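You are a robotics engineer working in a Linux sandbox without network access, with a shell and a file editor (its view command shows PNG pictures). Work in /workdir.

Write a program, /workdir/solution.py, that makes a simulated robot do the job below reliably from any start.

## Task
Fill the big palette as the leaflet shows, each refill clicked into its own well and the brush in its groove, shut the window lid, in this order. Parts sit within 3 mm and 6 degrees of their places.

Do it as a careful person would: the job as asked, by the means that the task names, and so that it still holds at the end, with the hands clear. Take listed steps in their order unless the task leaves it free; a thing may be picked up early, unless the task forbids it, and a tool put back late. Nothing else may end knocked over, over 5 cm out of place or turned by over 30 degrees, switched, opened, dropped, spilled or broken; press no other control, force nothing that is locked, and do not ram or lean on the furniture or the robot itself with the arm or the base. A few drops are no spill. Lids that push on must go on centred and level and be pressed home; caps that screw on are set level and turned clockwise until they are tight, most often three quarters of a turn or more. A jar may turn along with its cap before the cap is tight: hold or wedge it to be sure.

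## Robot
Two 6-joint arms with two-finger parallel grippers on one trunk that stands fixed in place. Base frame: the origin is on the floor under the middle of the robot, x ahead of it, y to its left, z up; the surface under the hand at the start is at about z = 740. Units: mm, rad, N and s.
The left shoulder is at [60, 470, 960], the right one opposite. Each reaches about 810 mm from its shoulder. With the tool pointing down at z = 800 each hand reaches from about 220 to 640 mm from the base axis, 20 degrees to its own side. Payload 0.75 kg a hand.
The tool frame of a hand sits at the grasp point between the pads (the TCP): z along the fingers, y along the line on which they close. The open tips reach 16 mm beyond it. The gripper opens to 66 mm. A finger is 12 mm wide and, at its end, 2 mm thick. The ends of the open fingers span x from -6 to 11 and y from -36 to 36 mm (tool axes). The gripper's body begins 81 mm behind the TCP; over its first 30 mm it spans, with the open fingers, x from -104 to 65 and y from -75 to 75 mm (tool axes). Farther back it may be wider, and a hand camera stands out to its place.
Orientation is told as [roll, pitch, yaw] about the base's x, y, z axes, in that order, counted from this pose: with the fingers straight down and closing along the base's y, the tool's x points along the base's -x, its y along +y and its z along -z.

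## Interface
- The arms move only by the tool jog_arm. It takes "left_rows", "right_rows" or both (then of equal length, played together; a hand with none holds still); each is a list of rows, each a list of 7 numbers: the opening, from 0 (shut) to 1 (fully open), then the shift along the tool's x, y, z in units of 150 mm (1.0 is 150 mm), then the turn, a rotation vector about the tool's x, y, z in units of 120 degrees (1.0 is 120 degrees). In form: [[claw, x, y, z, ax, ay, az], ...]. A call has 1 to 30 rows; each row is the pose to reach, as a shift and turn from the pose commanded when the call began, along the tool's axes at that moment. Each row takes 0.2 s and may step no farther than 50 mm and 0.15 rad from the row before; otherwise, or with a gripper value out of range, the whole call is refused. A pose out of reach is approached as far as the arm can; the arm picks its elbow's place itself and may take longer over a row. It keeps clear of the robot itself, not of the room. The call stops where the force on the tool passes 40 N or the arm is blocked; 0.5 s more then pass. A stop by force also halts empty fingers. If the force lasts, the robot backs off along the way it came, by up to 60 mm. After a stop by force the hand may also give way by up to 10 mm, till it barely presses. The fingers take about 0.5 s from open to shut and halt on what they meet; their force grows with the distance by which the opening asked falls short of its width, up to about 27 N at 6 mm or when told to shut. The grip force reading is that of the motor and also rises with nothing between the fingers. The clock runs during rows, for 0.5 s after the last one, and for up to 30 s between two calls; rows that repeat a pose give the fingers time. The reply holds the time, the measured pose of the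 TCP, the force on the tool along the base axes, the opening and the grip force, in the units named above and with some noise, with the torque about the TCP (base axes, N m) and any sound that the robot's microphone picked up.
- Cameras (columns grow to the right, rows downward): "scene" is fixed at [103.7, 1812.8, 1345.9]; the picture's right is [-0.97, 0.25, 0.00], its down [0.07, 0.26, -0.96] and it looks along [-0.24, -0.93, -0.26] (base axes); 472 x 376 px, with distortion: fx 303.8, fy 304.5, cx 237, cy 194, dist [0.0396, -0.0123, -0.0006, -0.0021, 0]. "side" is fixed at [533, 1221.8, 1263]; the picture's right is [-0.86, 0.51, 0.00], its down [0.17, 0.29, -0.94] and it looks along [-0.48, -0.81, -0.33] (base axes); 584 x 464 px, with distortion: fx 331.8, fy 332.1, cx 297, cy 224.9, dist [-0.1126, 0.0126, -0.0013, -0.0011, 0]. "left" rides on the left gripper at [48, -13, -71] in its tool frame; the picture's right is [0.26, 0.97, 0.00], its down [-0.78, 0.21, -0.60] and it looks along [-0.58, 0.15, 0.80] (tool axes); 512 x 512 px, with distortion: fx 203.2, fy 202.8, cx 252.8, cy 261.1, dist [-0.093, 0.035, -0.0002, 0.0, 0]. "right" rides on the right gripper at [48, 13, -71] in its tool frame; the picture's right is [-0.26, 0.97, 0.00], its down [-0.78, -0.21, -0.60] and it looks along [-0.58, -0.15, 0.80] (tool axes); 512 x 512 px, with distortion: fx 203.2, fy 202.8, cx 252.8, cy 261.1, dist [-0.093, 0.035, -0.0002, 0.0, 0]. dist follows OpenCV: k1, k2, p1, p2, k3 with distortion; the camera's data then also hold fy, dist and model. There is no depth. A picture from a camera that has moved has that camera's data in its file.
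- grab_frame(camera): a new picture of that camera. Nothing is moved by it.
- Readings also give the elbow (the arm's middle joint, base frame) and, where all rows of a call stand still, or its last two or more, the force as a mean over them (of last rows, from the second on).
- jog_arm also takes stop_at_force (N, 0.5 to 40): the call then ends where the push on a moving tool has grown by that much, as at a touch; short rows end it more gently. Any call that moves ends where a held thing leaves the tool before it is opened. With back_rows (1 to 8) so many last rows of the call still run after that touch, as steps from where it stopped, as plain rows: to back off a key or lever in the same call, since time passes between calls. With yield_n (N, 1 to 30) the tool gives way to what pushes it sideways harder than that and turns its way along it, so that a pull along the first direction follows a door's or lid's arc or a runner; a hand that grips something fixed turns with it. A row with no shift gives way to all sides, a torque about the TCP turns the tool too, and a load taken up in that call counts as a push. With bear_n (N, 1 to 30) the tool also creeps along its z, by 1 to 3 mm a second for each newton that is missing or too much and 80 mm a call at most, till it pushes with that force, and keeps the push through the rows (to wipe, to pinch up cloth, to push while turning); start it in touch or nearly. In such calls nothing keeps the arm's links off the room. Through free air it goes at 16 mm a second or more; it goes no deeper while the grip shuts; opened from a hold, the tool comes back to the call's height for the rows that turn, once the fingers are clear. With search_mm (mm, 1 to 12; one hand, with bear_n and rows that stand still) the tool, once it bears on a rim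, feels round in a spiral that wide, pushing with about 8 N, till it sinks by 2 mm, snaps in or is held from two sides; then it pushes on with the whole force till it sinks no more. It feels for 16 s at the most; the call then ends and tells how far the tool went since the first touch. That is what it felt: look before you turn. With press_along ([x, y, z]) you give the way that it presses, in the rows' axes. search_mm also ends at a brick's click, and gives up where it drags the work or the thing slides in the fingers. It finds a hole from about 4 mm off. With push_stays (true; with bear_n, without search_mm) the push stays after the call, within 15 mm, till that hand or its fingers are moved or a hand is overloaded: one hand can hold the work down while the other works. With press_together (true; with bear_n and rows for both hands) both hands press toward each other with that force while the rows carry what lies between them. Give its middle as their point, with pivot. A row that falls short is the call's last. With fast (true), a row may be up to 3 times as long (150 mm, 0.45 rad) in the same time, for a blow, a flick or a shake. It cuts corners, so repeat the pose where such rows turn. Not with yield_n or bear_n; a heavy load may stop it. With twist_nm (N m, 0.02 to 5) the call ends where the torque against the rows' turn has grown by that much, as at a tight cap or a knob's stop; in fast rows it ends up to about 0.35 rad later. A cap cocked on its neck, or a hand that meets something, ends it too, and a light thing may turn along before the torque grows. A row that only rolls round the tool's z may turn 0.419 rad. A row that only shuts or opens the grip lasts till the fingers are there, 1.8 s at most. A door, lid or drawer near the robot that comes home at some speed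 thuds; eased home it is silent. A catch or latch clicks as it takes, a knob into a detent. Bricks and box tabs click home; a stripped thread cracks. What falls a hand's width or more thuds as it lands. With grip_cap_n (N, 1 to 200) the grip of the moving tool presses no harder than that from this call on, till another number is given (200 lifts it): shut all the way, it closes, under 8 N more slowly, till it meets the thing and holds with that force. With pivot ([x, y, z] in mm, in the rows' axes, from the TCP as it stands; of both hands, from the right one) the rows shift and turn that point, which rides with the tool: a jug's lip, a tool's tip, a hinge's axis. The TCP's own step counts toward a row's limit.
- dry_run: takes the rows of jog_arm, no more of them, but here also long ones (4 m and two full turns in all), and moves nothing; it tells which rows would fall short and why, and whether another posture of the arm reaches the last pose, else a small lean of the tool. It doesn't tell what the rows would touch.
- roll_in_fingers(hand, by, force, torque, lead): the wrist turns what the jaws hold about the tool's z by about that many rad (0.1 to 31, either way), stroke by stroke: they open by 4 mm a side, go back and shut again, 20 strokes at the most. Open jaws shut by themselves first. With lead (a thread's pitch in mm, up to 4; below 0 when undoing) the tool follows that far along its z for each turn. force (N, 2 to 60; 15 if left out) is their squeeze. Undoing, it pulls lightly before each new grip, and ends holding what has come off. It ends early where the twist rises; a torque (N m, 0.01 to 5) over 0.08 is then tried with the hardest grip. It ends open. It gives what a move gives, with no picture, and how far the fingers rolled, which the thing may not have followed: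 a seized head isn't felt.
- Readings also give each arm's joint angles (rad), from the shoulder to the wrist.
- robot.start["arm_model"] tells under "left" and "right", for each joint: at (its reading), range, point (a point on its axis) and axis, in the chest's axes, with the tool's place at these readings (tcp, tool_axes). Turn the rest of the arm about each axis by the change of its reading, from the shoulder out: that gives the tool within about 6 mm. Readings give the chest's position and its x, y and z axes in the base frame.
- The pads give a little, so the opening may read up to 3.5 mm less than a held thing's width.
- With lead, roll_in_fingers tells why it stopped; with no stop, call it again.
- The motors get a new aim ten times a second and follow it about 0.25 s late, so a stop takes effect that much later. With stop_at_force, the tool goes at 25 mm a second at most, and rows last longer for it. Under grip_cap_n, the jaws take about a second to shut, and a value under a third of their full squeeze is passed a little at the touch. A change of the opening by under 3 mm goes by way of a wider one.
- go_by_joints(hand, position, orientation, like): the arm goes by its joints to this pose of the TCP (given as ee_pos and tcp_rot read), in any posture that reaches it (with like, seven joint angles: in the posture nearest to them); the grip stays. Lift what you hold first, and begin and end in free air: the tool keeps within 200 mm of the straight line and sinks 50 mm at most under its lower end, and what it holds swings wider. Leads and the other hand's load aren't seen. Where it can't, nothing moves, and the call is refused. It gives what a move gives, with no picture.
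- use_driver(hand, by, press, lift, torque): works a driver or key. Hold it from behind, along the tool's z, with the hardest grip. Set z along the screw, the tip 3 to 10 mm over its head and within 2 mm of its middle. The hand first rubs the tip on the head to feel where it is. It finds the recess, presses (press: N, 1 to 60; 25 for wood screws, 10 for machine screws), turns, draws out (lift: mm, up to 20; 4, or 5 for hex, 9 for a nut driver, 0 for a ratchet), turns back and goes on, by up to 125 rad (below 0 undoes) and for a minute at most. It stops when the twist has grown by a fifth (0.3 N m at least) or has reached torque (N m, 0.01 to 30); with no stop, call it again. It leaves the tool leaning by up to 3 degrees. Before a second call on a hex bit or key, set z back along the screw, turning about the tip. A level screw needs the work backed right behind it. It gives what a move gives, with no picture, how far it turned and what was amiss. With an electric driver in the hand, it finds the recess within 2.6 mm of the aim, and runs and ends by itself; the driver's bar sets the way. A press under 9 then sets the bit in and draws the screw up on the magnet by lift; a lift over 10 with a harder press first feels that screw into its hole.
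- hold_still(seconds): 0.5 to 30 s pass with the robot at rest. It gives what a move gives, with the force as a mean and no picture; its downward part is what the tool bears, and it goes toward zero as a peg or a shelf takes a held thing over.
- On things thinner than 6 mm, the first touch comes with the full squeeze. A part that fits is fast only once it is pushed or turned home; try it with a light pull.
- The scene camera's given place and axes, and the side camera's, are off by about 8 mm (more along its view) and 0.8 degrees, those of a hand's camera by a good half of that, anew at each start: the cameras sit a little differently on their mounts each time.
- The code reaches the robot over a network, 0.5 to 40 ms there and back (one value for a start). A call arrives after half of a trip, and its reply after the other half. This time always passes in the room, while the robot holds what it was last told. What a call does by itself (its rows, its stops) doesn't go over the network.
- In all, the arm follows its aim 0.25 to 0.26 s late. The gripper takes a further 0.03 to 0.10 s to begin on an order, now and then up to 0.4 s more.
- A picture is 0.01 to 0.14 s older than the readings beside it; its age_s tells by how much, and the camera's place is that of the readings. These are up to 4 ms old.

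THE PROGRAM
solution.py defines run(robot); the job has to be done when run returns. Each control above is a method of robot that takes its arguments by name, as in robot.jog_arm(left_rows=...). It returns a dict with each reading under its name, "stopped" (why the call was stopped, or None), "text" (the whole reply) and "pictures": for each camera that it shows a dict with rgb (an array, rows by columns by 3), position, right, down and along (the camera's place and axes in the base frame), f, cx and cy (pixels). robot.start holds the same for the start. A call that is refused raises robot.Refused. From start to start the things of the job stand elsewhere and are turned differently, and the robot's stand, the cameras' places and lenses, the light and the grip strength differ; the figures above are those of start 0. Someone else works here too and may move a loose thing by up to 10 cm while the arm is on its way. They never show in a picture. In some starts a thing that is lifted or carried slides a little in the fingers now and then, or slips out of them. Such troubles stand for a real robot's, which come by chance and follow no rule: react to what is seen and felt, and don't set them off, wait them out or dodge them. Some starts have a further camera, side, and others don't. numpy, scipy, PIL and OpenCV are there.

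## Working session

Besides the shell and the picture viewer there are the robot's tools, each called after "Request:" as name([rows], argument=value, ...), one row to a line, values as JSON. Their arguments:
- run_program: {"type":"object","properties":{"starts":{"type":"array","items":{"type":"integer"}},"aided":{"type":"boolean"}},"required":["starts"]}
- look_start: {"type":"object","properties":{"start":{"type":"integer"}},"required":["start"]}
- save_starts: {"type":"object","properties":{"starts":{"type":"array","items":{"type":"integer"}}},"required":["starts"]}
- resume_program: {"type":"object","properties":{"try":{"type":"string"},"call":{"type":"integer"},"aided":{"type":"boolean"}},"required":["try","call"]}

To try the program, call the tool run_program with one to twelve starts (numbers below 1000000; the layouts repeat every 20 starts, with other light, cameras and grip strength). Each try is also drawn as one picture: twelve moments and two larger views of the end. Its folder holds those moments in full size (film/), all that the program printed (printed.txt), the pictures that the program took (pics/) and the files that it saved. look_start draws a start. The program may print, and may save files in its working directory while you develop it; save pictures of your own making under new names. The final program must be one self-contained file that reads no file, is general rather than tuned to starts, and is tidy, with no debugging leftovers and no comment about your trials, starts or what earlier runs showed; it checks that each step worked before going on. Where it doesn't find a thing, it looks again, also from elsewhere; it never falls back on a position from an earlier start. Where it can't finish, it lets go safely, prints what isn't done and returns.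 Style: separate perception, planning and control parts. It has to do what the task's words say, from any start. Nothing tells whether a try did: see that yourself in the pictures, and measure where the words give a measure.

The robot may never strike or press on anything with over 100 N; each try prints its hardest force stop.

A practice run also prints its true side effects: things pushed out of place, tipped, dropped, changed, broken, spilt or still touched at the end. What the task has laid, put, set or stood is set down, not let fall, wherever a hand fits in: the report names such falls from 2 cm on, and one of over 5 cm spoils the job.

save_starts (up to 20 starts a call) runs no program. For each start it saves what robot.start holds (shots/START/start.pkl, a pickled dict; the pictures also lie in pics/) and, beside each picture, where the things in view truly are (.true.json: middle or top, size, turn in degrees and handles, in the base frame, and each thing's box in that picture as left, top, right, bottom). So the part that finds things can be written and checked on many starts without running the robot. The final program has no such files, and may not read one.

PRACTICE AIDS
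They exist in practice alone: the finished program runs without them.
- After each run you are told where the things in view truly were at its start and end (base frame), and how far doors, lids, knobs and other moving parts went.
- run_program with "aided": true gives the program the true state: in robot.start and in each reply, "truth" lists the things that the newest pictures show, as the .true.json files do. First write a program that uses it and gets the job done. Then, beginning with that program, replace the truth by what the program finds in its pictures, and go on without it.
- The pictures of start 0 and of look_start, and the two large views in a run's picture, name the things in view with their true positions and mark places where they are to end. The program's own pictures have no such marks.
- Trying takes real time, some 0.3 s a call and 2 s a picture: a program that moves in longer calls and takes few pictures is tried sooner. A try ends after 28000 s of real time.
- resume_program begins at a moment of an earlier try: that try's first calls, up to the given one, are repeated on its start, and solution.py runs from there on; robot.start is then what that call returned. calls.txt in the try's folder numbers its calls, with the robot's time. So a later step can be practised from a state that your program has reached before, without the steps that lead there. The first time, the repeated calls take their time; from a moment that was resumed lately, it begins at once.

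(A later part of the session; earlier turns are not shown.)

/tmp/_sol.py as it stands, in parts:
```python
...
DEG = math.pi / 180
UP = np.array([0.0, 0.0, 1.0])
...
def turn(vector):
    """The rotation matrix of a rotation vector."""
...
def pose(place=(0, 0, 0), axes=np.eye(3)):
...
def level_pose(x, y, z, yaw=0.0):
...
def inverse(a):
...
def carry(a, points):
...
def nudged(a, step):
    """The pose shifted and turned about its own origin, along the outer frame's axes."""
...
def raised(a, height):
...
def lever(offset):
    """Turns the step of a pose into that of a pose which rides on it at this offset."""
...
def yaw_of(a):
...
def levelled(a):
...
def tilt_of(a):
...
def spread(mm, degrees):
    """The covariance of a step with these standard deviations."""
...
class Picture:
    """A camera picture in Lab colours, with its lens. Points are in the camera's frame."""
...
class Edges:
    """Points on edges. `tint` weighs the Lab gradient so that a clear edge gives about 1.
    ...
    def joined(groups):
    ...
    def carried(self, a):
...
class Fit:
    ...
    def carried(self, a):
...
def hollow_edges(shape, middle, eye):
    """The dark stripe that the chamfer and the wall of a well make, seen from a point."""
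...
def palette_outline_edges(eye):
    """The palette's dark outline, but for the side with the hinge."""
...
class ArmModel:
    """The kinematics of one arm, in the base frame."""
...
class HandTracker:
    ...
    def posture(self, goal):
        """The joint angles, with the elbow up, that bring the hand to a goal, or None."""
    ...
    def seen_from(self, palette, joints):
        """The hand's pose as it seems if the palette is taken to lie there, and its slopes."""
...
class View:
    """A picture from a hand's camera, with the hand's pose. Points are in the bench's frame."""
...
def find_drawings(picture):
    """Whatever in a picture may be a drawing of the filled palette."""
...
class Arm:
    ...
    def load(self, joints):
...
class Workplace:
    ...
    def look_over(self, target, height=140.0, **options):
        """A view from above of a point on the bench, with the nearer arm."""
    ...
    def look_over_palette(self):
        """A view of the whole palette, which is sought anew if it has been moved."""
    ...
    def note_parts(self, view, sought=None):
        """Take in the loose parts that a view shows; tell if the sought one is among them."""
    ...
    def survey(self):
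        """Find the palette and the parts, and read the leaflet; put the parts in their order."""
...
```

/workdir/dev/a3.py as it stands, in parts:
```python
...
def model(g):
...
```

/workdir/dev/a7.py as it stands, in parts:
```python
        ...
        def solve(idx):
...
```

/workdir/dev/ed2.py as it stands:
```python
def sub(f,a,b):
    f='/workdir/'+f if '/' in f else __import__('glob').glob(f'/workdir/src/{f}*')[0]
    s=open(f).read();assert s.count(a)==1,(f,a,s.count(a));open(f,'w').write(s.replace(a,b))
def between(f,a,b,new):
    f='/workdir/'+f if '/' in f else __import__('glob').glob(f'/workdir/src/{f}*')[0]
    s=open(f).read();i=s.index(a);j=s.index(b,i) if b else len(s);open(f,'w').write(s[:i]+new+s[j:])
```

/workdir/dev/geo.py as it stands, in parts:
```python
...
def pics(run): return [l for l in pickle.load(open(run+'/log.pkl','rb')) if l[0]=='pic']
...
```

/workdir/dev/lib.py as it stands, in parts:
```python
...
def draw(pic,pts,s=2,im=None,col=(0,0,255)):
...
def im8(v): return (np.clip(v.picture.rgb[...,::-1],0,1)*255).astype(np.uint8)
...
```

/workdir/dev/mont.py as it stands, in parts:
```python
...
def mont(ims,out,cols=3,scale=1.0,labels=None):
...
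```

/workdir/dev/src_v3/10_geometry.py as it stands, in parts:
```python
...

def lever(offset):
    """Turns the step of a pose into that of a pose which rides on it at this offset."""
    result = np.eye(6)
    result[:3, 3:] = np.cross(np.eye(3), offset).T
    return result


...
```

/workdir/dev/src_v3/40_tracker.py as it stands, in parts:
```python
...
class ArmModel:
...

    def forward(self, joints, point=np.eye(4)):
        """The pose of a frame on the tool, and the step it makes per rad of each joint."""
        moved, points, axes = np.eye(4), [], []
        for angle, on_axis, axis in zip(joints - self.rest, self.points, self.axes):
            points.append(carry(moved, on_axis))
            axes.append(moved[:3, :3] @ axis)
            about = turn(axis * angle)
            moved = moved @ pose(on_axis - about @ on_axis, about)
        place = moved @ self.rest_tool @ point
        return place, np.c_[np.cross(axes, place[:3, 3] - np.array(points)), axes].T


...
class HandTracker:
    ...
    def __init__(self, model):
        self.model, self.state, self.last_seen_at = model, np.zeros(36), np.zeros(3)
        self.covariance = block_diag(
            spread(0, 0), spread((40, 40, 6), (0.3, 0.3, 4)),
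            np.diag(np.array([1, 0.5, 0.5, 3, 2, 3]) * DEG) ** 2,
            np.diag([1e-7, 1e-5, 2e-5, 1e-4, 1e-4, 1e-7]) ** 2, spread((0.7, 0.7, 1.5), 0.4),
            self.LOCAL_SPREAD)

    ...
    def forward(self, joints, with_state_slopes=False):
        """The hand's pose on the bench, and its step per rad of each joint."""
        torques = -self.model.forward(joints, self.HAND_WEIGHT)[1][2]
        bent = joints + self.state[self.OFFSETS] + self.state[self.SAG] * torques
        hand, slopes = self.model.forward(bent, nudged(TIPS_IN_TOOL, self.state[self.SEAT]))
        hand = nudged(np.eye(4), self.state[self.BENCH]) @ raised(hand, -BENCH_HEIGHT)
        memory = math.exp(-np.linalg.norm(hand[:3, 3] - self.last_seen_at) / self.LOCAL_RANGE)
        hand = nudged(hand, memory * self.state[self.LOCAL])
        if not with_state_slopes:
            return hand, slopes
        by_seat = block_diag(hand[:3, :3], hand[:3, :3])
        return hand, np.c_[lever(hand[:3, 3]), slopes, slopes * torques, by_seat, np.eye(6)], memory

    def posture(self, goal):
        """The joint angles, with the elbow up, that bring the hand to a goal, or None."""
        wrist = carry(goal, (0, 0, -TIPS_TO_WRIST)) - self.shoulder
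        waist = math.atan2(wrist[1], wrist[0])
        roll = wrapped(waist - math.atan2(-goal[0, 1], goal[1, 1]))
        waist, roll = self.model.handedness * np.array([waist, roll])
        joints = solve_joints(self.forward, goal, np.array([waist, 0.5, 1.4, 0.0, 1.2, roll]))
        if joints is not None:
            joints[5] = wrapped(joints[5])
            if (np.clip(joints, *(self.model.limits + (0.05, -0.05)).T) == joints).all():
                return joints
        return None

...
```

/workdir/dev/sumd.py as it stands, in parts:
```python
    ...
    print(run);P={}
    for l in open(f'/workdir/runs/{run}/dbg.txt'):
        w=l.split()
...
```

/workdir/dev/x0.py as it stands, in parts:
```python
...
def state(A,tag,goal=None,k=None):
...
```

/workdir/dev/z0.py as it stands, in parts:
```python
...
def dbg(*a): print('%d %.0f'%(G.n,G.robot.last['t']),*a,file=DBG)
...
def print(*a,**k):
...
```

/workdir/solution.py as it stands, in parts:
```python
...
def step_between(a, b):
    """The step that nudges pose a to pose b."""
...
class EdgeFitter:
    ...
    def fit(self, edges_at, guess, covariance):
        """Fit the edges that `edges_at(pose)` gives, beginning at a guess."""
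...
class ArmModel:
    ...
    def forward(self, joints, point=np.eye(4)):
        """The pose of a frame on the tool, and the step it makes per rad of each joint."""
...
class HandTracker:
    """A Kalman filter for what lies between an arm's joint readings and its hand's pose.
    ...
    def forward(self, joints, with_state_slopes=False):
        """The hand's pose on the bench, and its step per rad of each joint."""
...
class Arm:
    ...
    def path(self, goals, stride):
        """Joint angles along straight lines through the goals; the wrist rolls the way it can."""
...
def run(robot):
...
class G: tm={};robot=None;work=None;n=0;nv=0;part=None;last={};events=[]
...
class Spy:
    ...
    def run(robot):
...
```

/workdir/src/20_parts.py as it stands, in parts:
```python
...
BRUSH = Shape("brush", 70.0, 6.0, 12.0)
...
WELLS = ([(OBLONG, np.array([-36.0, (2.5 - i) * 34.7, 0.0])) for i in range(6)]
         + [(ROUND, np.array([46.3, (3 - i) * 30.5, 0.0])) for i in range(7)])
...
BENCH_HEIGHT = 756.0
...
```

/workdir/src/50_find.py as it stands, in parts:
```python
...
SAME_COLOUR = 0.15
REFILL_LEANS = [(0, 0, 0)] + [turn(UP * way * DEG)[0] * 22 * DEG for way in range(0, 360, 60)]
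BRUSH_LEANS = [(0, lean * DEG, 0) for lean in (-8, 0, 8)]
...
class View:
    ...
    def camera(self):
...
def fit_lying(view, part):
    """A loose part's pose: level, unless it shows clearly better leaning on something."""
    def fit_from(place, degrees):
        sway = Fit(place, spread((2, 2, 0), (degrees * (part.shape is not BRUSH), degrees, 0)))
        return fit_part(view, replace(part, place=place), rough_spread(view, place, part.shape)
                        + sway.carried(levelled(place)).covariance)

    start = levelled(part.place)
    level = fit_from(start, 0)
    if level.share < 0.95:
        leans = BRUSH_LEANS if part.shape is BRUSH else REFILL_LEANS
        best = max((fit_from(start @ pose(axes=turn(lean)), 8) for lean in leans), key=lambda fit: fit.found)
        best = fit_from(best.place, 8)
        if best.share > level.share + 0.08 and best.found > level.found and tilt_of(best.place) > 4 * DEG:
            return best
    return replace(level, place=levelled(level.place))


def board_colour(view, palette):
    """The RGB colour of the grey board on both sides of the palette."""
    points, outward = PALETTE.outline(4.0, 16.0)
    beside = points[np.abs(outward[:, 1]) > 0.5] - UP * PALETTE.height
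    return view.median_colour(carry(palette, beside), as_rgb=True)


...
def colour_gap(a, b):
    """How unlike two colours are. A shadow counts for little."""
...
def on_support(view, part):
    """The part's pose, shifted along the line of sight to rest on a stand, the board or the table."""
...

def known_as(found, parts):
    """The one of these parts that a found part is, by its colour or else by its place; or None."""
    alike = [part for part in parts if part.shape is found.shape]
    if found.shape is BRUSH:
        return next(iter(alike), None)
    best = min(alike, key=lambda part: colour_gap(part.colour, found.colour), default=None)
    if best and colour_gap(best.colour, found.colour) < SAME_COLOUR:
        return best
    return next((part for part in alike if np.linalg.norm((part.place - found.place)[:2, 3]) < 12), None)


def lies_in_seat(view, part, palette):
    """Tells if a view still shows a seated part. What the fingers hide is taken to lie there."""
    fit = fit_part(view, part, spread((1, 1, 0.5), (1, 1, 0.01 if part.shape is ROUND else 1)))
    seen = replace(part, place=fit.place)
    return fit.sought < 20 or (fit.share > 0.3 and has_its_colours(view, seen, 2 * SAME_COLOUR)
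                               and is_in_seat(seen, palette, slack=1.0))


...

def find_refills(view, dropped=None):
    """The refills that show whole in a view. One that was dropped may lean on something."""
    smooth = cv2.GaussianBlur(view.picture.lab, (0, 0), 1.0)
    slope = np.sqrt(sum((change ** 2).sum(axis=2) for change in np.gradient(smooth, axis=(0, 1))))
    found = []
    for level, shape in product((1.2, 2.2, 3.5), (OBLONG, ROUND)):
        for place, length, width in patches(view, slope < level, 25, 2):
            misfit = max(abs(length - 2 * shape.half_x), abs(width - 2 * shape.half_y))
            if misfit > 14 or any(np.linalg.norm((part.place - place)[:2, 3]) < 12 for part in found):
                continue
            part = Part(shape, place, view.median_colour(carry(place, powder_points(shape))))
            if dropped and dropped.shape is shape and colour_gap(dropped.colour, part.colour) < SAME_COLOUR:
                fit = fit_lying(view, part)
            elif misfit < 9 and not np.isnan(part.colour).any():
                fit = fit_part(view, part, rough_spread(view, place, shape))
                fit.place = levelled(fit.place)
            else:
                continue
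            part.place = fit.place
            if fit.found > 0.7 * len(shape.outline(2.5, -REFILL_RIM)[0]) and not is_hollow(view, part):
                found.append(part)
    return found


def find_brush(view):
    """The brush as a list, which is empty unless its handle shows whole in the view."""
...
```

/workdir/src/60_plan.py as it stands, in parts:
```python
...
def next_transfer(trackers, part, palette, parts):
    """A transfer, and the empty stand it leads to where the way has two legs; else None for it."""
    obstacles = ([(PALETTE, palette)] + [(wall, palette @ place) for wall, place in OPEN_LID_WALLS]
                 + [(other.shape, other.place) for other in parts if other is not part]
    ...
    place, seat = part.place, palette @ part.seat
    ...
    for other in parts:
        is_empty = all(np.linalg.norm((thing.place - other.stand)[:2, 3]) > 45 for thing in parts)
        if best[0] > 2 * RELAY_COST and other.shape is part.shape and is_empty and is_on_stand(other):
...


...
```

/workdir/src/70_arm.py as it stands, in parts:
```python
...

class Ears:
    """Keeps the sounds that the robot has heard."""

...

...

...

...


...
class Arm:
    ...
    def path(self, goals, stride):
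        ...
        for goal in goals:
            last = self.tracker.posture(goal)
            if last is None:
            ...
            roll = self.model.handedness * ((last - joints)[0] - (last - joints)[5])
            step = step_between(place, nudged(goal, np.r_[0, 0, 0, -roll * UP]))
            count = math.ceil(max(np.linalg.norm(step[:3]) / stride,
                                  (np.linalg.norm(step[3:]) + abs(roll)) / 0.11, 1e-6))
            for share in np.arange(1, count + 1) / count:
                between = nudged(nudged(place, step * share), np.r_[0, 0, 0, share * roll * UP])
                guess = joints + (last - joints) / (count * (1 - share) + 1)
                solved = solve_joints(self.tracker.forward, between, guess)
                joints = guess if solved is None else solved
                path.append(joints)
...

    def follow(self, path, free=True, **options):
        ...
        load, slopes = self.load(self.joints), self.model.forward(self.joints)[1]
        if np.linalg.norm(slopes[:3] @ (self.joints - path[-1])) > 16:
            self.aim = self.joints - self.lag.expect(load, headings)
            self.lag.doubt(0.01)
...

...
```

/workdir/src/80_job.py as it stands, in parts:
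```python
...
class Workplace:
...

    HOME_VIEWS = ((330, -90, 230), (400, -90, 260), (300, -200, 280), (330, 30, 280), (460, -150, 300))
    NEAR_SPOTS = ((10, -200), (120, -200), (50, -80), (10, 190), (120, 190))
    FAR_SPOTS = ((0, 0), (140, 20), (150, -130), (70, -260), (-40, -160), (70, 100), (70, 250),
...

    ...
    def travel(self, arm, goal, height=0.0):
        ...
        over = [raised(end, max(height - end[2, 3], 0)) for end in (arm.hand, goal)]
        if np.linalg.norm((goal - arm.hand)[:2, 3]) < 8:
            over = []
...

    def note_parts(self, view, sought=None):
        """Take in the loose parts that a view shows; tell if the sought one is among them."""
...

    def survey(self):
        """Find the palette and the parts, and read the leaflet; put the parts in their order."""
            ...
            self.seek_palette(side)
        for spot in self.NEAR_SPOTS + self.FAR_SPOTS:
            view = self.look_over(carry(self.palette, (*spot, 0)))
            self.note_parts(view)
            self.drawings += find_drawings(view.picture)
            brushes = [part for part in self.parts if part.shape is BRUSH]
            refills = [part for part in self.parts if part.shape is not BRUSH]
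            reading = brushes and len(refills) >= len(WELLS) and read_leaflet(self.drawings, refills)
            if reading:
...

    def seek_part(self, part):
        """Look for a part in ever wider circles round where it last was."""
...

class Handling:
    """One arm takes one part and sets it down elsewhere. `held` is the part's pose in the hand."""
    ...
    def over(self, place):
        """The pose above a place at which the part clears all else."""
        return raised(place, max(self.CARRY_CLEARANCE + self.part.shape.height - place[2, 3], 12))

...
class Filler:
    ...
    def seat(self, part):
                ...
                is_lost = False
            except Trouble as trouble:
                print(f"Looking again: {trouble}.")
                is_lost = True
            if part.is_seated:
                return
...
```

View /workdir/runs/023_start48/film.png

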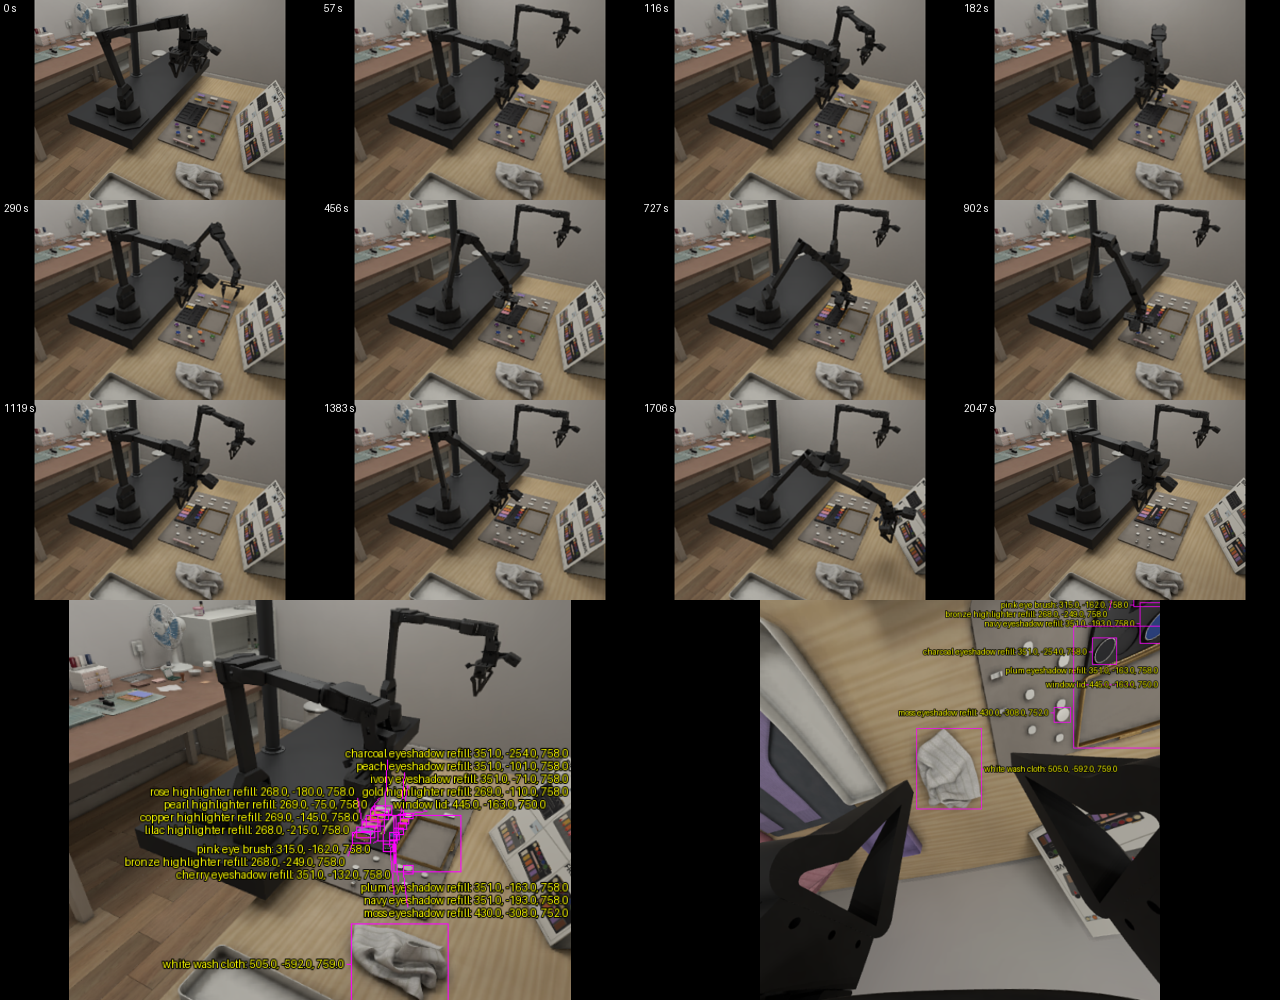

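```bash
cd /workdir/runs; sed -n '390,397p;420,430p;445,458p' 023_start48/dbg.txt | cut -c1-130; python - <<'E'
import json,glob
for s in range(20):
    T={}
    for f in glob.glob(f'/workdir/shots/{s}/**/*.true.json',recursive=True):
        d=json.load(open(f))
        for t in (d if isinstance(d,list) else d['things']): T[t['name']]=t
    p=T['big refill palette']['centre']
    if s in(0,7,8,17): print(s,[(k,[round(a-b) for a,b in zip(t['centre'],(p[0]-2,p[1],756))],t.get('size')) for k,t in T.items() if 'refill' not in k and 'centre' in t and abs(t['centre'][0]-p[0])<600 and abs(t['centre'][1]-p[1])<700])
E
```

```text
596 970  look#82 look_over r [ 20.3  -0.9 108.2] 531 558 [ 0.3  0.1 -0.1  0.  -0.1  0. ] [306.0, -162.0, 754.0]
598 974  look#83 look_over r [ 146.9 -118.2  107.9] 26 26 [-0.4  0.1  0.   0.   0.1 -0. ] [306.0, -162.0, 754.0]
600 978  look#84 look_over r [  77.2 -115.5  109. ] 196 210 [ 0.2  0.1 -0.1 -0.  -0.   0. ] [306.0, -162.0, 754.0]
602 982  look#85 look_over r [ 207.2 -118.3  110.9] 0 0 [0. 0. 0. 0. 0. 0.] [306.0, -162.0, 754.0]
602 982 PRINT Looking again: the eyeshadow lies out of reach.
604 1006  look#86 look_over r [ 19.6  -1.7 106.3] 528 557 [ 0.2 -0.4  0.1 -0.  -0.1  0. ] [306.0, -162.0, 754.0]
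606 1012  look#87 look_over r [ 340.5 -132.7  101.7] 0 0 [0. 0. 0. 0. 0. 0.] [306.0, -162.0, 754.0]
608 1017  look#88 look_over r [ 330.7 -109.4  100.5] 0 0 [0. 0. 0. 0. 0. 0.] [306.0, -162.0, 754.0]
664 1145  look#110 look_over r [ 20.3  -1.  110.9] 528 562 [-0.1 -0.5 -0.  -0.1 -0.   0.1] [306.0, -162.0, 754.0]
666 1151  look#111 look_over r [ 342.4 -130.7  100.6] 0 0 [0. 0. 0. 0. 0. 0.] [306.0, -162.0, 754.0]
668 1156  look#112 look_over r [ 331.5 -110.1   99.3] 0 0 [0. 0. 0. 0. 0. 0.] [306.0, -162.0, 754.0]
670 1161  look#113 look_over r [ 345.2 -147.7  100.4] 0 0 [0. 0. 0. 0. 0. 0.] [306.0, -162.0, 754.0]
672 1166  look#114 look_over r [319.8 -71.7  98.8] 0 0 [0. 0. 0. 0. 0. 0.] [306.0, -162.0, 754.0]
674 1172  look#115 look_over r [ 356.6 -197.8   99.2] 0 0 [0. 0. 0. 0. 0. 0.] [306.0, -162.0, 754.0]
676 1178  look#116 look_over r [ 169.4 -131.5  110.5] 0 0 [0. 0. 0. 0. 0. 0.] [306.0, -162.0, 754.0]
678 1182  look#117 look_over r [156.3  17.6 108.4] 58 69 [-0.1 -0.4  0.  -0.1  0.   0. ] [306.0, -162.0, 754.0]
680 1186  look#118 look_over r [ 140.  -200.9  113. ] 0 0 [0. 0. 0. 0. 0. 0.] [306.0, -162.0, 754.0]
682 1189  look#119 look_over r [ 178.7 -329.2  110. ] 0 0 [0. 0. 0. 0. 0. 0.] [306.0, -162.0, 754.0]
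684 1194  look#120 look_over r [ 70.5 -78.7 109.1] 288 309 [-0.1 -0.3 -0.1 -0.2  0.   0.1] [306.0, -162.0, 754.0]
724 1279  look#134 look_over r [ 24.4   2.8 109.3] 521 561 [-0.6 -1.4 -0.2 -0.2  0.   0.1] [306.0, -162.0, 754.0]
726 1285  look#135 look_over r [ 343.  -132.1  100.6] 0 0 [0. 0. 0. 0. 0. 0.] [306.0, -162.0, 754.0]
728 1290  look#136 look_over r [ 334.5 -112.1  100.6] 0 0 [0. 0. 0. 0. 0. 0.] [306.0, -162.0, 754.0]
730 1295  look#137 look_over r [ 344.3 -146.7  100.4] 0 0 [0. 0. 0. 0. 0. 0.] [306.0, -162.0, 754.0]
732 1300  look#138 look_over r [320.8 -71.6  99. ] 0 0 [0. 0. 0. 0. 0. 0.] [306.0, -162.0, 754.0]
734 1306  look#139 look_over r [ 357.9 -197.2  101.3] 0 0 [0. 0. 0. 0. 0. 0.] [306.0, -162.0, 754.0]
736 1314  look#140 look_over r [ 170.9 -129.1  110.8] 0 0 [0. 0. 0. 0. 0. 0.] [306.0, -162.0, 754.0]
738 1317  look#141 look_over r [157.9  19.  109.6] 7 67 [ 0.3  0.1 -0.   0.  -0.   0. ] [306.0, -162.0, 754.0]
740 1322  look#142 look_over r [ 139.5 -202.1  111.1] 0 0 [0. 0. 0. 0. 0. 0.] [306.0, -162.0, 754.0]
742 1325  look#143 look_over r [ 177.3 -331.6  109.8] 0 0 [0. 0. 0. 0. 0. 0.] [306.0, -162.0, 754.0]
744 1330  look#144 look_over r [ 73.  -73.  111.3] 254 294 [-1.7 -3.3  0.3 -0.8  0.1  0.2] [306.0, -162.0, 754.0]
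748 1340  look#145 look_over l [173.8 227.3 103. ] 0 0 [0. 0. 0. 0. 0. 0.] [306.0, -162.0, 754.0]
752 1348  look#146 look_over r [  91.  -259.2  110. ] 0 17 [ 0.   0.1  0.   0.   0.  -0. ] [306.0, -162.0, 754.0]
754 1354  untracked#147 81 341 [-2.8 -1.5  0.1 -0.   0.3 -0.2]
0 [('pink eye brush', [70, -270, 5], [140.0, 12.0, 12.0]), ('window lid', [140, 0, -6], None)]
7 [('pink eye brush', [70, -270, 5], [140.0, 12.0, 12.0]), ('window lid', [140, 0, -6], None)]
8 [('pink eye brush', [70, -270, 5], [140.0, 12.0, 12.0]), ('window lid', [140, 0, -6], None)]
17 [('pink eye brush', [70, -270, 5], [140.0, 12.0, 12.0]), ('window lid', [140, 0, -6], None)]
```

```bash
cd /workdir/dev; python - <<'E'
from lib import *
L=pickle.load(open('/workdir/runs/023_start48/log.pkl','rb'));V=[l for l in L if l[0]=='view']
prev=None
for i,w in enumerate(V):
    if 78<i<192:
        p=np.r_[w[8][:2,3],yaw_of(w[8])/DEG]
        if prev is None or np.abs(p-prev).max()>0.3: print(i,w[1],w[2],p,carry(inverse(w[8]),w[7][:3,3]))
        prev=p
ims=[]
for i in (141,144,147):
    w=V[i];v=View(Picture(w[3],w[4]),w[5],w[6],w[7])
    eye=carry(inverse(w[8]),v.eye)
    e=Edges.joined([palette_outline_edges(eye)]+[hollow_edges(*h,eye) for h in WELLS]).carried(w[8])
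    ims.append(draw(v.picture,carry(inverse(v.camera),e.points),1,im8(v).copy()))
mont(ims,'../v/a.png',3)
E
```

```text
79 bring right [ 297.04 -138.17    2.18] [ 46.75 -30.49  16.06]
80 move_to right [ 296.27 -138.86    1.77] [ 46.84 -29.2   26.12]
105 look_over left [ 296.15 -139.67    1.85] [ 89.28 249.32 109.83]
107 look_over left [ 295.78 -139.34    1.71] [ 28.34 191.74 110.14]
134 look_over right [ 295.51 -139.51    1.73] [ 24.44   2.79 109.25]
144 look_over right [ 294.4  -139.67    1.74] [ 73.04 -73.02 111.26]
163 look_over right [ 297.11 -120.96    1.65] [ 19.91 -19.08 109.95]
177 look_over right [ 296.36 -121.51    1.67] [ 86.74  95.85 109.23]
180 look_over right [ 296.39 -121.12    1.64] [ 18.57  -0.83 107.86]
186 look_over left [ 296.03 -139.19    1.71] [ 32.17 205.45 109.86]
190 look_over right [ 296.95 -119.43    1.66] [ 17.   -19.57 109.7 ]
```

View /workdir/v/a.png

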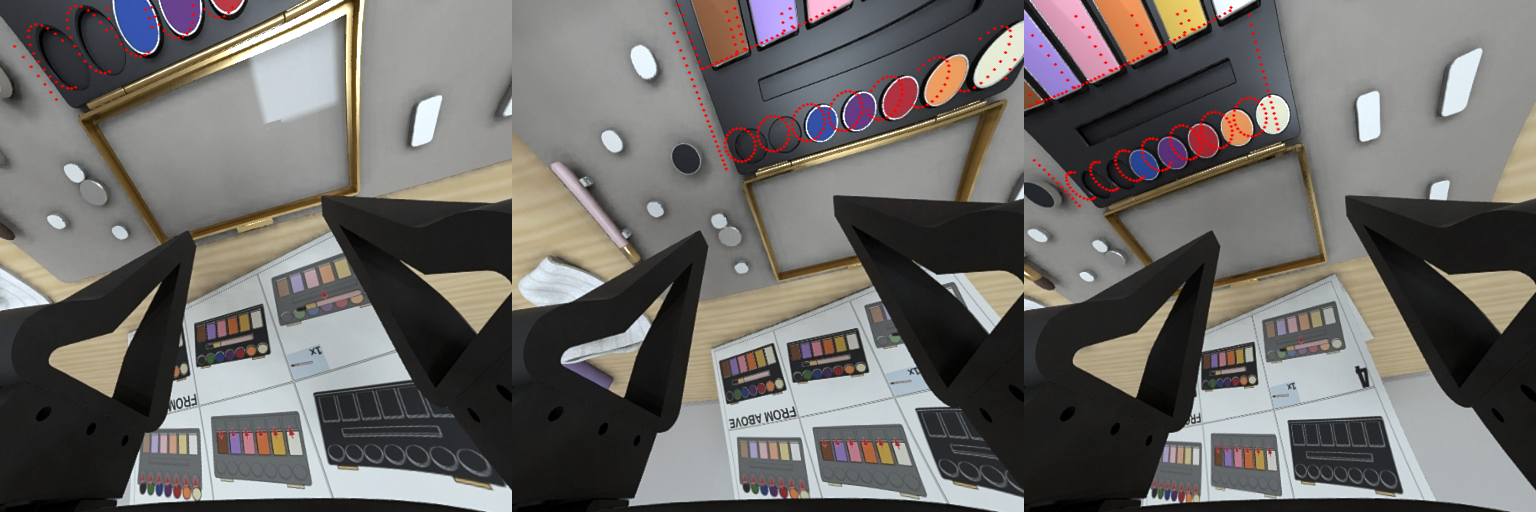

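```bash
cd /workdir/dev; python - <<'E'
from lib import *
L=pickle.load(open('/workdir/runs/023_start48/log.pkl','rb'))
last=None;i=0
for l in L:
    if l[0]=='call': last=l[3]
    if l[0]=='view':
        if i in(82,110,134,135,140,141,142,144,146,147,150,163,180,190):
            M=l[3];d=last
            print(i,d['t'],d['right_ee_pos'],d['right_joint angles'],'cam',np.round(M['position'],1),'hand',l[7][:3,3]-np.array(d['right_ee_pos'])+(0,0,756),M.get('age_s'))
        i+=1
E
```

```text
82 969.9 [329.3, -165.2, 881.4] [0.846, 0.312, 0.0, 1.766, 0.003, 1.084, 0.867] cam [ 282.3 -151.5  952.5] hand [-12.97  26.   -17.17] 0.051
110 1144.9 [329.1, -165.5, 884.0] [0.846, 0.304, 0.0, 1.77, 0.0, 1.084, 0.867] cam [ 281.6 -152.1  955.1] hand [-12.86  25.76 -17.15] 0.044
134 1278.9 [331.9, -165.4, 882.3] [0.841, 0.314, 0.0, 1.759, 0.0, 1.087, 0.86] cam [ 284.6 -152.1  953.1] hand [-12.05  29.42 -17.05] 0.029
135 1284.8 [640.7, -304.8, 868.5] [0.274, 0.695, 0.0, 1.227, 0.016, 0.787, 0.29] cam [ 567.7 -300.1  915.3] hand [  1.67  43.6  -11.94] 0.045
140 1313.7 [476.3, -299.3, 881.8] [0.386, 0.436, 0.0, 1.566, 0.009, 1.157, 0.403] cam [ 429.5 -286.9  953.4] hand [ -6.11  35.95 -15.04] 0.03
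141 1316.9 [464.1, -152.0, 881.3] [0.663, 0.637, 0.0, 1.222, 0.007, 1.283, 0.681] cam [ 416.1 -140.1  952.1] hand [-11.32  36.24 -15.73] 0.025
142 1321.8 [444.4, -371.8, 882.1] [0.25, 0.278, 0.0, 1.819, 0.003, 1.058, 0.274] cam [ 397.  -358.9  953.1] hand [ -3.38  34.52 -14.99] 0.025
144 1329.7 [377.9, -250.0, 882.3] [0.606, 0.251, 0.0, 1.857, -0.002, 1.051, 0.627] cam [ 330.7 -236.9  953.2] hand [ -8.28  39.56 -15.04] 0.023
146 1348.3 [394.7, -438.7, 879.9] [0.086, 0.115, 0.0, 2.063, 0.017, 0.983, 0.096] cam [ 347.8 -427.1  952. ] hand [ -1.48  42.69 -13.86] 0.044
147 1353.5 [399.0, -81.8, 880.8] [0.853, 0.656, 0.0, 1.189, -0.002, 1.314, 0.874] cam [351.3 -68.2 951.6] hand [-14.49  45.87 -16.37] 0.051
150 1372.9 [336.0, -380.1, 880.5] [0.311, -0.016, 0.0, 2.232, 0.01, 0.946, 0.33] cam [ 289.4 -367.2  952.2] hand [ -3.72  41.94 -15.06] 0.031
163 1418.5 [328.9, -183.0, 882.9] [0.817, 0.272, 0.0, 1.826, 0.003, 1.066, 0.834] cam [ 281.7 -169.8  953.9] hand [-11.34  43.54 -16.95] 0.028
180 1526.0 [327.4, -166.0, 880.9] [0.845, 0.307, 0.0, 1.777, 0.012, 1.077, 0.862] cam [ 280.8 -152.8  952.5] hand [-12.43  44.58 -17.04] 0.054
190 1570.5 [326.0, -183.9, 882.5] [0.815, 0.262, 0.0, 1.841, 0.017, 1.056, 0.831] cam [ 279.4 -171.1  954.2] hand [-11.49  45.4  -16.8 ] 0.025
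```

Request:
save_starts(starts=[48])

```text
shots/48: start.pkl, pics/000_scene.true.json, pics/000_right.true.json, pics/000_left.true.json, pics/000_side.true.json
```

```bash
cd /workdir/dev; cat > replay.py <<'E'
"""Replays a logged run offline: replay(run, patch) runs the run's own solution.py on the logged replies."""
import pickle,sys,os,json,glob,types,numpy as np,cv2
class Stop(BaseException): pass
class Fake:
    class Refused(Exception): pass
    def __init__(s,run):
        d=f'/workdir/runs/{run}';n=run.split('start')[1]
        s.start=pickle.load(open(f'/workdir/shots/{n}/start.pkl','rb'))
        L=pickle.load(open(d+'/log.pkl','rb'));s.calls=[l for l in L if l[0]=='call']
        s.pics=sorted([f for f in glob.glob(d+'/pics/*.png') if not os.path.basename(f).startswith('000')],key=lambda f:int(os.path.basename(f).split('_')[0]));s.worst=0
    def grab_frame(s,camera):
        if not s.pics: raise Stop
        f=s.pics.pop(0);p=json.load(open(f[:-4]+'.json'));p['rgb']=cv2.imread(f)[...,::-1]
        return dict(stopped=None,pictures={camera:p})
    def jog_arm(s,**k):
        if not s.calls: raise Stop
        l=s.calls.pop(0);key=[x for x in k if 'rows' in x][0]
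        a,b=np.array(k[key]),np.array(l[2].get(key,[]))
        if a.shape!=b.shape: print('DIVERGED',l[3]['t'],a.shape,b.shape);raise Stop
        s.worst=max(s.worst,np.abs(a-b).max());return l[3]
def replay(run,patch):
    os.makedirs('/tmp/rp',exist_ok=True);os.chdir('/tmp/rp')
    m=types.ModuleType('rp');sys.modules['rp']=m;exec(open(f'/workdir/runs/{run}/solution.py').read(),m.__dict__);patch(m)
    r=Fake(run)
    try: m.run(r)
    except Stop: pass
    print('worst',r.worst)
E
cat > f3.py <<'E'
from replay import *
def patch(m):
    old=m.HandTracker.learn
    def learn(s,j,pal,prior,fit):
        d=np.sqrt(np.abs(s.covariance.diagonal()))+1e-12;ev=np.linalg.eigvalsh(s.covariance/d/d[:,None]).min()
        p=old(s,j,pal,prior,fit)
        seen=pal@m.inverse(p)@s.forward(j)[0];r=m.step_between(fit.place,seen)/m.U
        if np.abs(r).max()>0.6 or ev<-1e-6: print(m.G.nv,'ev %.1e'%ev,fit.found,'step',m.step_between(prior.place,fit.place)/m.U,'resid',r,'local',s.state[30:]/m.U)
        if m.G.nv>150: raise Stop
        return p
    m.HandTracker.learn=learn
replay('023_start48',patch)
E
timeout 550 python f3.py 2>&1 | tail -30
```

```text
126 ev -6.3e-17 515 step [-0.3 -0.9 -0.2 -0.1 -0.   0. ] resid [ 0.3  0.6  0.  -0.   0.   0. ] local [-0.3 -1.  -0.2 -0.2  0.   0. ]
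134 ev -1.1e-15 521 step [-0.6 -1.4 -0.2 -0.2  0.   0.1] resid [ 1.1  3.4  0.1 -0.1  0.   0. ] local [-0.5 -2.  -0.3 -0.3  0.1  0.1]
144 ev -8.1e-16 254 step [-1.7 -3.3  0.3 -0.8  0.1  0.2] resid [ 2.7 10.3  0.8 -0.6 -0.2  0.1] local [ 0.1 -5.2  0.8 -1.4  0.1  0.4]
calls 772 sim 1395.3 real 214 cpu 248 {'grab_frame': 2, 'jog_arm': 0} ['moved bronze', 'moved gold', 'moved gold']
worst 0
```

```bash
cd /workdir/dev; cat > f3.py <<'E'
from replay import *
import copy
def patch(m):
    old=m.HandTracker.learn
    def learn(s,j,pal,prior,fit):
        if m.G.nv in(60,134,144): pickle.dump((s.state.copy(),s.covariance.copy(),s.last_seen_at,j,pal,prior.place,prior.covariance,fit.place,fit.covariance),open(f'/tmp/kf{m.G.nv}.pkl','wb'))
        if m.G.nv>144: raise Stop
        return old(s,j,pal,prior,fit)
    m.HandTracker.learn=learn
replay('023_start48',patch)
E
timeout 550 python f3.py 2>&1 | tail -3; cat > f4.py <<'E'
from lib import *
S=pickle.load(open('/workdir/shots/48/start.pkl','rb'));U=np.array([1,1,1,DEG,DEG,DEG])
for n in (60,134,144):
    st,P,ls,j,pal,pp,pc,fp,fc=pickle.load(open(f'/tmp/kf{n}.pkl','rb'))
    t=HandTracker(ArmModel(S,'right'));t.state,t.covariance,t.last_seen_at=st.copy(),P,ls
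    print(n,'sd',(np.sqrt(P.diagonal()).reshape(6,6)/U)[[0,1,4,5]].ravel());print(' prior sd',np.sqrt(pc.diagonal())/U,'fit sd',np.sqrt(fc.diagonal())/U,'asym',np.abs(P-P.T).max())
    seen=np.linalg.inv(fc)-np.linalg.inv(pc);noise=np.linalg.inv(seen+np.linalg.inv(spread(300,100)))
    print(' measured',noise@np.linalg.solve(fc,step_between(pp,fp))/U,'sd',np.sqrt(noise.diagonal())/U)
E
python f4.py
```

```text
calls 772 sim 1395.3 real 245 cpu 273 {'grab_frame': 2, 'jog_arm': 0} ['moved bronze', 'moved gold', 'moved gold']
worst 0
60 sd [0.58 0.52 0.   0.   0.   0.18 6.94 1.21 1.39 0.12 0.11 0.88 0.16 0.16 0.8  0.06 0.05 0.4  0.36 0.36 0.36 0.15 0.15 0.15]
 prior sd [0.6  0.57 0.42 0.17 0.17 0.21] fit sd [0.29 0.24 0.36 0.17 0.15 0.13] asym 0.0
 measured [ 0.52  0.14  0.53 -0.37 -0.03  0.03] sd [0.56 1.15 1.93 1.65 0.69 0.21]
134 sd [0.47 0.38 0.   0.   0.   0.12 5.52 1.05 1.16 0.1  0.09 0.69 0.12 0.12 0.7  0.04 0.04 0.4  0.36 0.36 0.36 0.15 0.15 0.15]
 prior sd [0.41 0.41 0.37 0.16 0.16 0.16] fit sd [0.23 0.21 0.15 0.09 0.11 0.05] asym 0.0
 measured [-0.9  -1.86 -0.12 -0.05 -0.11  0.09] sd [0.47 0.3  0.2  0.13 0.23 0.05]
144 sd [0.46 0.38 0.   0.   0.   0.11 4.48 0.96 1.16 0.1  0.09 0.56 0.12 0.12 0.7  0.04 0.04 0.4  0.36 0.36 0.36 0.15 0.15 0.15]
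 prior sd [0.52 0.41 0.37 0.16 0.16 0.16] fit sd [0.28 0.25 0.25 0.1  0.14 0.06] asym 0.0
 measured [-2.01 -4.21  0.15 -0.52 -0.    0.14] sd [1.45 0.62 0.82 0.28 0.74 0.07]
```

```bash
cd /workdir/dev; cat > f4.py <<'E'
from lib import *
S=pickle.load(open('/workdir/shots/48/start.pkl','rb'));U=np.array([1,1,1,DEG,DEG,DEG])
for n in (60,134,144):
    st,P,ls,j,pal,pp,pc,fp,fc=pickle.load(open(f'/tmp/kf{n}.pkl','rb'))
    t=HandTracker(ArmModel(S,'right'));t.state,t.covariance,t.last_seen_at=st.copy(),P,ls
    print(n,'bench',st[6:12]/U,'off',st[12:18]/DEG,'seat',st[24:30]/U,'local',st[30:]/U)
    h,H=t.seen_from(pal,j);N=np.zeros((6,36))
    for k in range(36):
        e=np.sqrt(P[k,k])*0.01+1e-12;t.state=st.copy();t.state[k]+=e;N[:,k]=step_between(h,t.seen_from(pal,j)[0])/e
    K=P@H.T@np.linalg.inv(H@P@H.T+spread(.3,.1))
    print(np.abs(np.linalg.eigvals((H-N)@K)).max(), (np.abs(H-N)[:3].max(0)*np.sqrt(P.diagonal())).round(2))
E
python f4.py
```

```text
60 bench [-15.54  11.94  -3.08  -0.19  -0.5    2.07] off [-0.1   0.13  0.15  0.18 -0.97  0.52] seat [-0.15  0.12 -0.66  0.    0.03 -0.02] local [-0.03  0.02  0.01  0.01  0.01  0.01]
0.014654344733354686 [0.   0.   0.   0.   0.   0.   0.   0.   0.   0.04 0.02 0.24 0.19 0.03 0.04 0.01 0.01 0.   0.   0.01 0.02 0.   0.   0.   0.   0.   0.   0.   0.   0.   0.   0.   0.   0.   0.   0.  ]
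134 bench [-39.2    8.99  -2.41  -0.17  -0.48   5.06] off [-3.09  0.13  0.18  0.16 -1.01  0.53] seat [-0.2   0.15 -0.27  0.03  0.04 -0.01] local [-0. -0.  0. -0.  0.  0.]
0.579190024934842 [0.   0.   0.   0.   0.   0.   0.   0.   0.   0.04 0.05 0.48 0.32 0.04 0.06 0.01 0.02 0.   0.   0.02 0.04 0.   0.   0.   0.   0.   0.   0.   0.   0.   0.   0.   0.   0.   0.   0.  ]
144 bench [-66.38   5.36  -2.69  -0.29  -0.39   8.5 ] off [-6.52 -0.01  0.3   0.17 -1.05  0.55] seat [-0.2   0.12  0.21  0.03  0.05 -0.01] local [-0. -0. -0. -0.  0.  0.]
0.842530655303589 [0.   0.   0.   0.   0.   0.   0.   0.   0.   0.06 0.07 0.65 0.47 0.06 0.1  0.02 0.03 0.   0.   0.02 0.07 0.   0.   0.   0.   0.   0.   0.   0.   0.   0.   0.   0.   0.   0.   0.  ]
```

```bash
cd /workdir/dev; cat > /tmp/e.py <<'E'
import sys;sys.path.insert(0,'/workdir/dev')
from ed2 import *
sub('40','np.diag(np.array([1, 0.5, 0.5, 3, 2, 3]) * DEG) ** 2','np.diag(np.array([0, 0.5, 0.5, 3, 2, 3]) * DEG) ** 2')
sub('40','''        hand = nudged(np.eye(4), self.state[self.BENCH]) @ raised(hand, -BENCH_HEIGHT)
''','''        bench = nudged(np.eye(4), self.state[self.BENCH])
        hand = bench @ raised(hand, -BENCH_HEIGHT)
        slopes = (bench[:3, :3] @ slopes.reshape(2, 3, 6)).reshape(6, 6)
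''')
sub('40','''        by_seat = block_diag(hand[:3, :3], hand[:3, :3])
        return hand, np.c_[lever(hand[:3, 3]), slopes, slopes * torques, by_seat, np.eye(6)], memory
''','''        by_bench, by_seat = lever((hand - bench)[:3, 3]), block_diag(hand[:3, :3], hand[:3, :3])
        return hand, np.c_[by_bench, slopes, slopes * torques, by_seat, np.eye(6)], memory
''')
sub('40','''    def posture(self, goal):''','''    def posture(self, goal, margin=0.05):''')
sub('40','''            if (np.clip(joints, *(self.model.limits + (0.05, -0.05)).T) == joints).all():
                return joints
''','''            if self.model.allows(joints, margin):
                return np.clip(joints, *self.model.limits.T)
''')
sub('40','''    def forward(self, joints, point=np.eye(4)):''','''    def allows(self, joints, margin=0.0):
        return (self.limits[:, 0] + margin <= joints).all() and (joints <= self.limits[:, 1] - margin).all()

    def forward(self, joints, point=np.eye(4)):''')
sub('70','last = self.tracker.posture(goal)','last = self.tracker.posture(goal, margin=-0.04)')
sub('70','''            step = step_between(place, nudged(goal, np.r_[0, 0, 0, -roll * UP]))
''','''            step = step_between(place, goal @ level_pose(0, 0, 0, roll))
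''')
sub('70','''                between = nudged(nudged(place, step * share), np.r_[0, 0, 0, share * roll * UP])
''','''                between = nudged(place, step * share) @ level_pose(0, 0, 0, -share * roll)
''')
sub('70','''joints = guess if solved is None else solved''','''joints = solved if solved is not None and self.model.allows(solved) else guess''')
sub('70','''        if np.linalg.norm(slopes[:3] @ (self.joints - path[-1])) > 16:
''','''        miss = slopes @ (self.joints - path[-1])
        if np.linalg.norm(miss[:3]) > 16 or np.linalg.norm(miss[3:]) > 8 * DEG:
''')
between('50','    start = levelled(part.place)','def board_colour','''    fit = fit_from(part.place, 0)
    if fit.share < 0.95:
        leans = [levelled(part.place) @ pose(axes=turn(lean))
                 for lean in (BRUSH_LEANS if part.shape is BRUSH else REFILL_LEANS)]
        other = max((fit_from(lean, 8) for lean in leans), key=lambda other: other.found)
        other = fit_from(other.place, 8)
        if other.share > fit.share + 0.08 and other.found > fit.found:
            fit = other
    return fit if tilt_of(fit.place) > 4 * DEG else replace(fit, place=levelled(fit.place))


''')
sub('50','''    """A loose part's pose: level, unless it shows clearly better leaning on something."""''','''    """A loose part's pose. It lies as it was thought to, unless another lean fits clearly better."""''')
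between('50','def known_as(found, parts):','def lies_in_seat','''def looks_like(found, part):
    return found.shape is part.shape and (part.shape is BRUSH
                                          or colour_gap(found.colour, part.colour) < SAME_COLOUR)


def gap_between(a, b):
    """How far apart two poses are, seen from above."""
    return np.linalg.norm((a - b)[:2, 3])


def find_parts(view, sought=None):
    """The parts that show whole in a view, each with its distance from the camera."""
    found = find_refills(view, sought) + find_brush(view)
    return [(gap_between(part.place, view.camera), replace(part, place=on_support(view, part)))
            for part in found]


def distinct_parts(sightings):
    """Each part once, as it was seen from closest by."""
    parts = []
    for _, found in sorted(sightings, key=lambda sighting: sighting[0]):
        if not any(looks_like(found, part) or gap_between(found.place, part.place) < 12 for part in parts):
            parts.append(found)
    return parts


''')
sub('50','def find_refills(view, dropped=None):','def find_refills(view, sought=None):')
sub('50','"""The refills that show whole in a view. One that was dropped may lean on something."""','"""The refills that show whole in a view. One that is sought may lean on something."""')
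sub('50','if dropped and dropped.shape is shape and colour_gap(dropped.colour, part.colour) < SAME_COLOUR:','if sought and looks_like(part, sought):')
sub('50','any(np.linalg.norm((part.place - place)[:2, 3]) < 12 for part in found)','any(gap_between(part.place, place) < 12 for part in found)')
s=open('/workdir/src/50_find.py').read();a=s.index('def gap_between');b=s.index('def find_parts');g=s[a:b];open('/workdir/src/50_find.py','w').write(s[:a]+s[b:])
sub('10','def lever(offset):',g+'def lever(offset):')
sub('60','all(np.linalg.norm((thing.place - other.stand)[:2, 3]) > 45 for thing in parts)','all(gap_between(thing.place, other.stand) > 45 for thing in parts)')
sub('80','if np.linalg.norm((goal - arm.hand)[:2, 3]) < 8:','if gap_between(goal, arm.hand) < 8:')
between('80','    def note_parts(','    def survey(','')
sub('80','''        for spot in self.NEAR_SPOTS + self.FAR_SPOTS:
            view = self.look_over(carry(self.palette, (*spot, 0)))
            self.note_parts(view)
            self.drawings += find_drawings(view.picture)
            brushes = [part for part in self.parts if part.shape is BRUSH]
            refills = [part for part in self.parts if part.shape is not BRUSH]
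''','''        sightings = []
        for spot in self.SPOTS:
            view = self.look_over(carry(self.palette, (*spot, 0)))
            sightings += find_parts(view)
            self.drawings += find_drawings(view.picture)
            brushes = [part for part in distinct_parts(sightings) if part.shape is BRUSH]
            refills = [part for part in distinct_parts(sightings) if part.shape is not BRUSH]
''')
between('80','    NEAR_SPOTS =','    def __init__','''    SPOTS = ((10, -200), (120, -200), (50, -80), (10, 190), (120, 190), (0, 0), (140, 20), (150, -130),
             (70, -260), (-40, -160), (70, 100), (70, 250), (-50, 190), (180, 200), (20, -340),
             (160, -330), (20, 330), (160, 330))

''')
between('80','    def seek_part(self, part):','class Handling','''    def views_round(self, point):
        """Views of the palette, and then in ever wider circles round a point on the bench."""
        yield self.look_over_palette()
        around = [point + (x, y, 0) for x, y in ((0, 0), (-70, 0), (0, 80), (0, -80), (50, 0))]
        spots = [carry(self.palette, (*spot, 0)) for spot in self.SPOTS]
        for target in around + sorted(spots, key=lambda spot: np.linalg.norm(spot - point)):
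            yield self.look_over(target, 110.0)

    def seek_part(self, part):
        """Look for a part till it shows where it last was, or twice at another place."""
        places = [part.place]
        for view in self.views_round(part.place[:3, 3]):
            seen = [found.place for _, found in find_parts(view, part) if looks_like(found, part)
                    and not any(gap_between(found.place, other.place) < 6 and found.shape is other.shape
                                for other in self.seated)]
            for earlier, place in product(places, seen):
                if gap_between(earlier, place) < 12:
                    part.place = place
                    return
            places += seen
        raise NotFound(f"one {part.shape.name} is not to be found")


''')
sub('70','''class Ears:''','''class NotFound(Trouble):
    """A search from all sides has found nothing."""


class Ears:''')
sub('80','''        return raised(place, max(self.CARRY_CLEARANCE + self.part.shape.height - place[2, 3], 12))''','''        lowest = place[2, 3] - self.part.shape.height - self.part.shape.half_x * math.sin(tilt_of(place))
        return raised(place, max(self.CARRY_CLEARANCE - lowest, 12))''')
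sub('80','''            except Trouble as trouble:
                print(f"Looking again: {trouble}.")
                is_lost = True
''','''            except NotFound:
                raise
            except Trouble as trouble:
                print(f"Looking again: {trouble}.")
                is_lost = True
''')
E
python /tmp/e.py; cat c4.py | head -30; python - <<'E'
import re,glob,numpy as np
np.set_printoptions(precision=1,suppress=True,linewidth=200)
R=[]
for f in sorted(glob.glob('/workdir/runs/02[0-3]_*/dbg.txt')):
    L=open(f).read().split('\n')
    for i,l in enumerate(L):
        if ' bring ' in l and 'look#' in l and ' part ' in L[i+1]:
            w=L[i+1].split();s=np.array(re.findall(r'\[([^\]]*)\]',L[i+1])[0].split(),float);R.append(s)
            if np.abs(s[:3]).max()>2.6 or np.abs(s[3:]).max()>4 or int(w[3])<0.8*int(w[4]): print(f.split('/')[3],L[i+1][:150],L[i+2][-28:] if 'held' in L[i+2] else '')
print(len(R),np.std(R,0))
E
```

```text
from lib import *
for run in sys.argv[1:]:
    V=[v for v in views(run) if v.extra[1] is None];P={}
    for v in V:
        if v.tag in('side','look_over'):
            for p in find_refills(v):
                k,d=nearest((inverse(v.pal)@p.place)[:3,3]);p.name=k;P.setdefault(k,p)
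                if np.linalg.norm(d)>15: print('FALSE',k,d)
    P=[P[k] for k in LAY];real=shade([p.colour for p in P])
    for i,v in enumerate(V):
        if v.tag not in('side','look_over'): continue
        D=list(find_drawings(v.picture));c=[]
        for d in D:
            drawn=d.shades-d.shades.mean(0);drawn=drawn*real.std(0)/(drawn.std(0)+1e-3)+real.mean(0)
            g=np.linalg.norm(drawn-real,axis=1);c.append((round((g+d.unevenness).max(),2),round(g.max(),2),list(LAY)[g.argmax()]))
        r=read_leaflet(D,P);print(run,i,len(D),r and [p.name for p in r[0]]==list(LAY),[tuple(map(str,x)) for x in sorted(c)[:3]])
020_start7 183 284   part 43 43 [ 0.1  0.9  1.2 -6.4 -0.5 -0.3] at [-35.2 -16.6  18.4] T [-35. -18.  18.] -90.0 9   held [ 1.3  0.1 -5.1] 48.3
022_start23 127 179   part 42 43 [ 0.   0.2 -3.5  0.5 -0.1  0. ] at [-33.6 -51.1  15.5] T [-34. -51.  15.] -90.0 5   held [-3.3  0.  -0.6] 48.1
022_start8 285 396   part 16 24 [-0.3 -0.7  0.3  0.3 -0.2 -0. ] at [48.3 30.8 17.6] T [49.6 32.2 19. ] 80.0 7   held [-2.1 -0.4 -2.5] 25.3
023_start45 352 566   part 20 26 [-0.7 -0.2  1.3 -0.1  0.  -0. ] at [47.  93.3 19. ] T [48. 93. 22.] 89.0 11 lean 0   held [-0.7 -0.7 -4.1] 25.6
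023_start48 41 93   part 14 42 [ 1.5 -0.1 -3.6  0.2  0.9 -0.3] at [ 71.7 232.6  13.5] T [ 73. 231.  11.] -90.0 1 lean 1 
023_start48 402 667   part 24 24 [-0.1 -0.1  0.9  4.1  0.   0. ] at [46.8 91.5 16.3] T [46. 92. 16.] 173.0 7 lean 4   held [ 0.7  0.1 -4.4] 24.9
023_start48 1091 2028   part 54 56 [-0.2 -0.7  0.5  4.4  0.2  0.1] at [11.2  0.  20. ] T [12.  0. 21.] -90.0 7 lean 5   held [-8.9 -0.3 -9. ] 10.8
023_start57 742 1144   part 52 53 [-0.2 -1.4  0.2  5.   0.3 -0.3] at [11.  -1.7 19.2] T [12. -1. 20.] -90.0 92 lean 5   held [-9.1 -0.2 -9.9] 11.0
341 [0.2 0.5 0.6 0.9 0.2 0.2]
```

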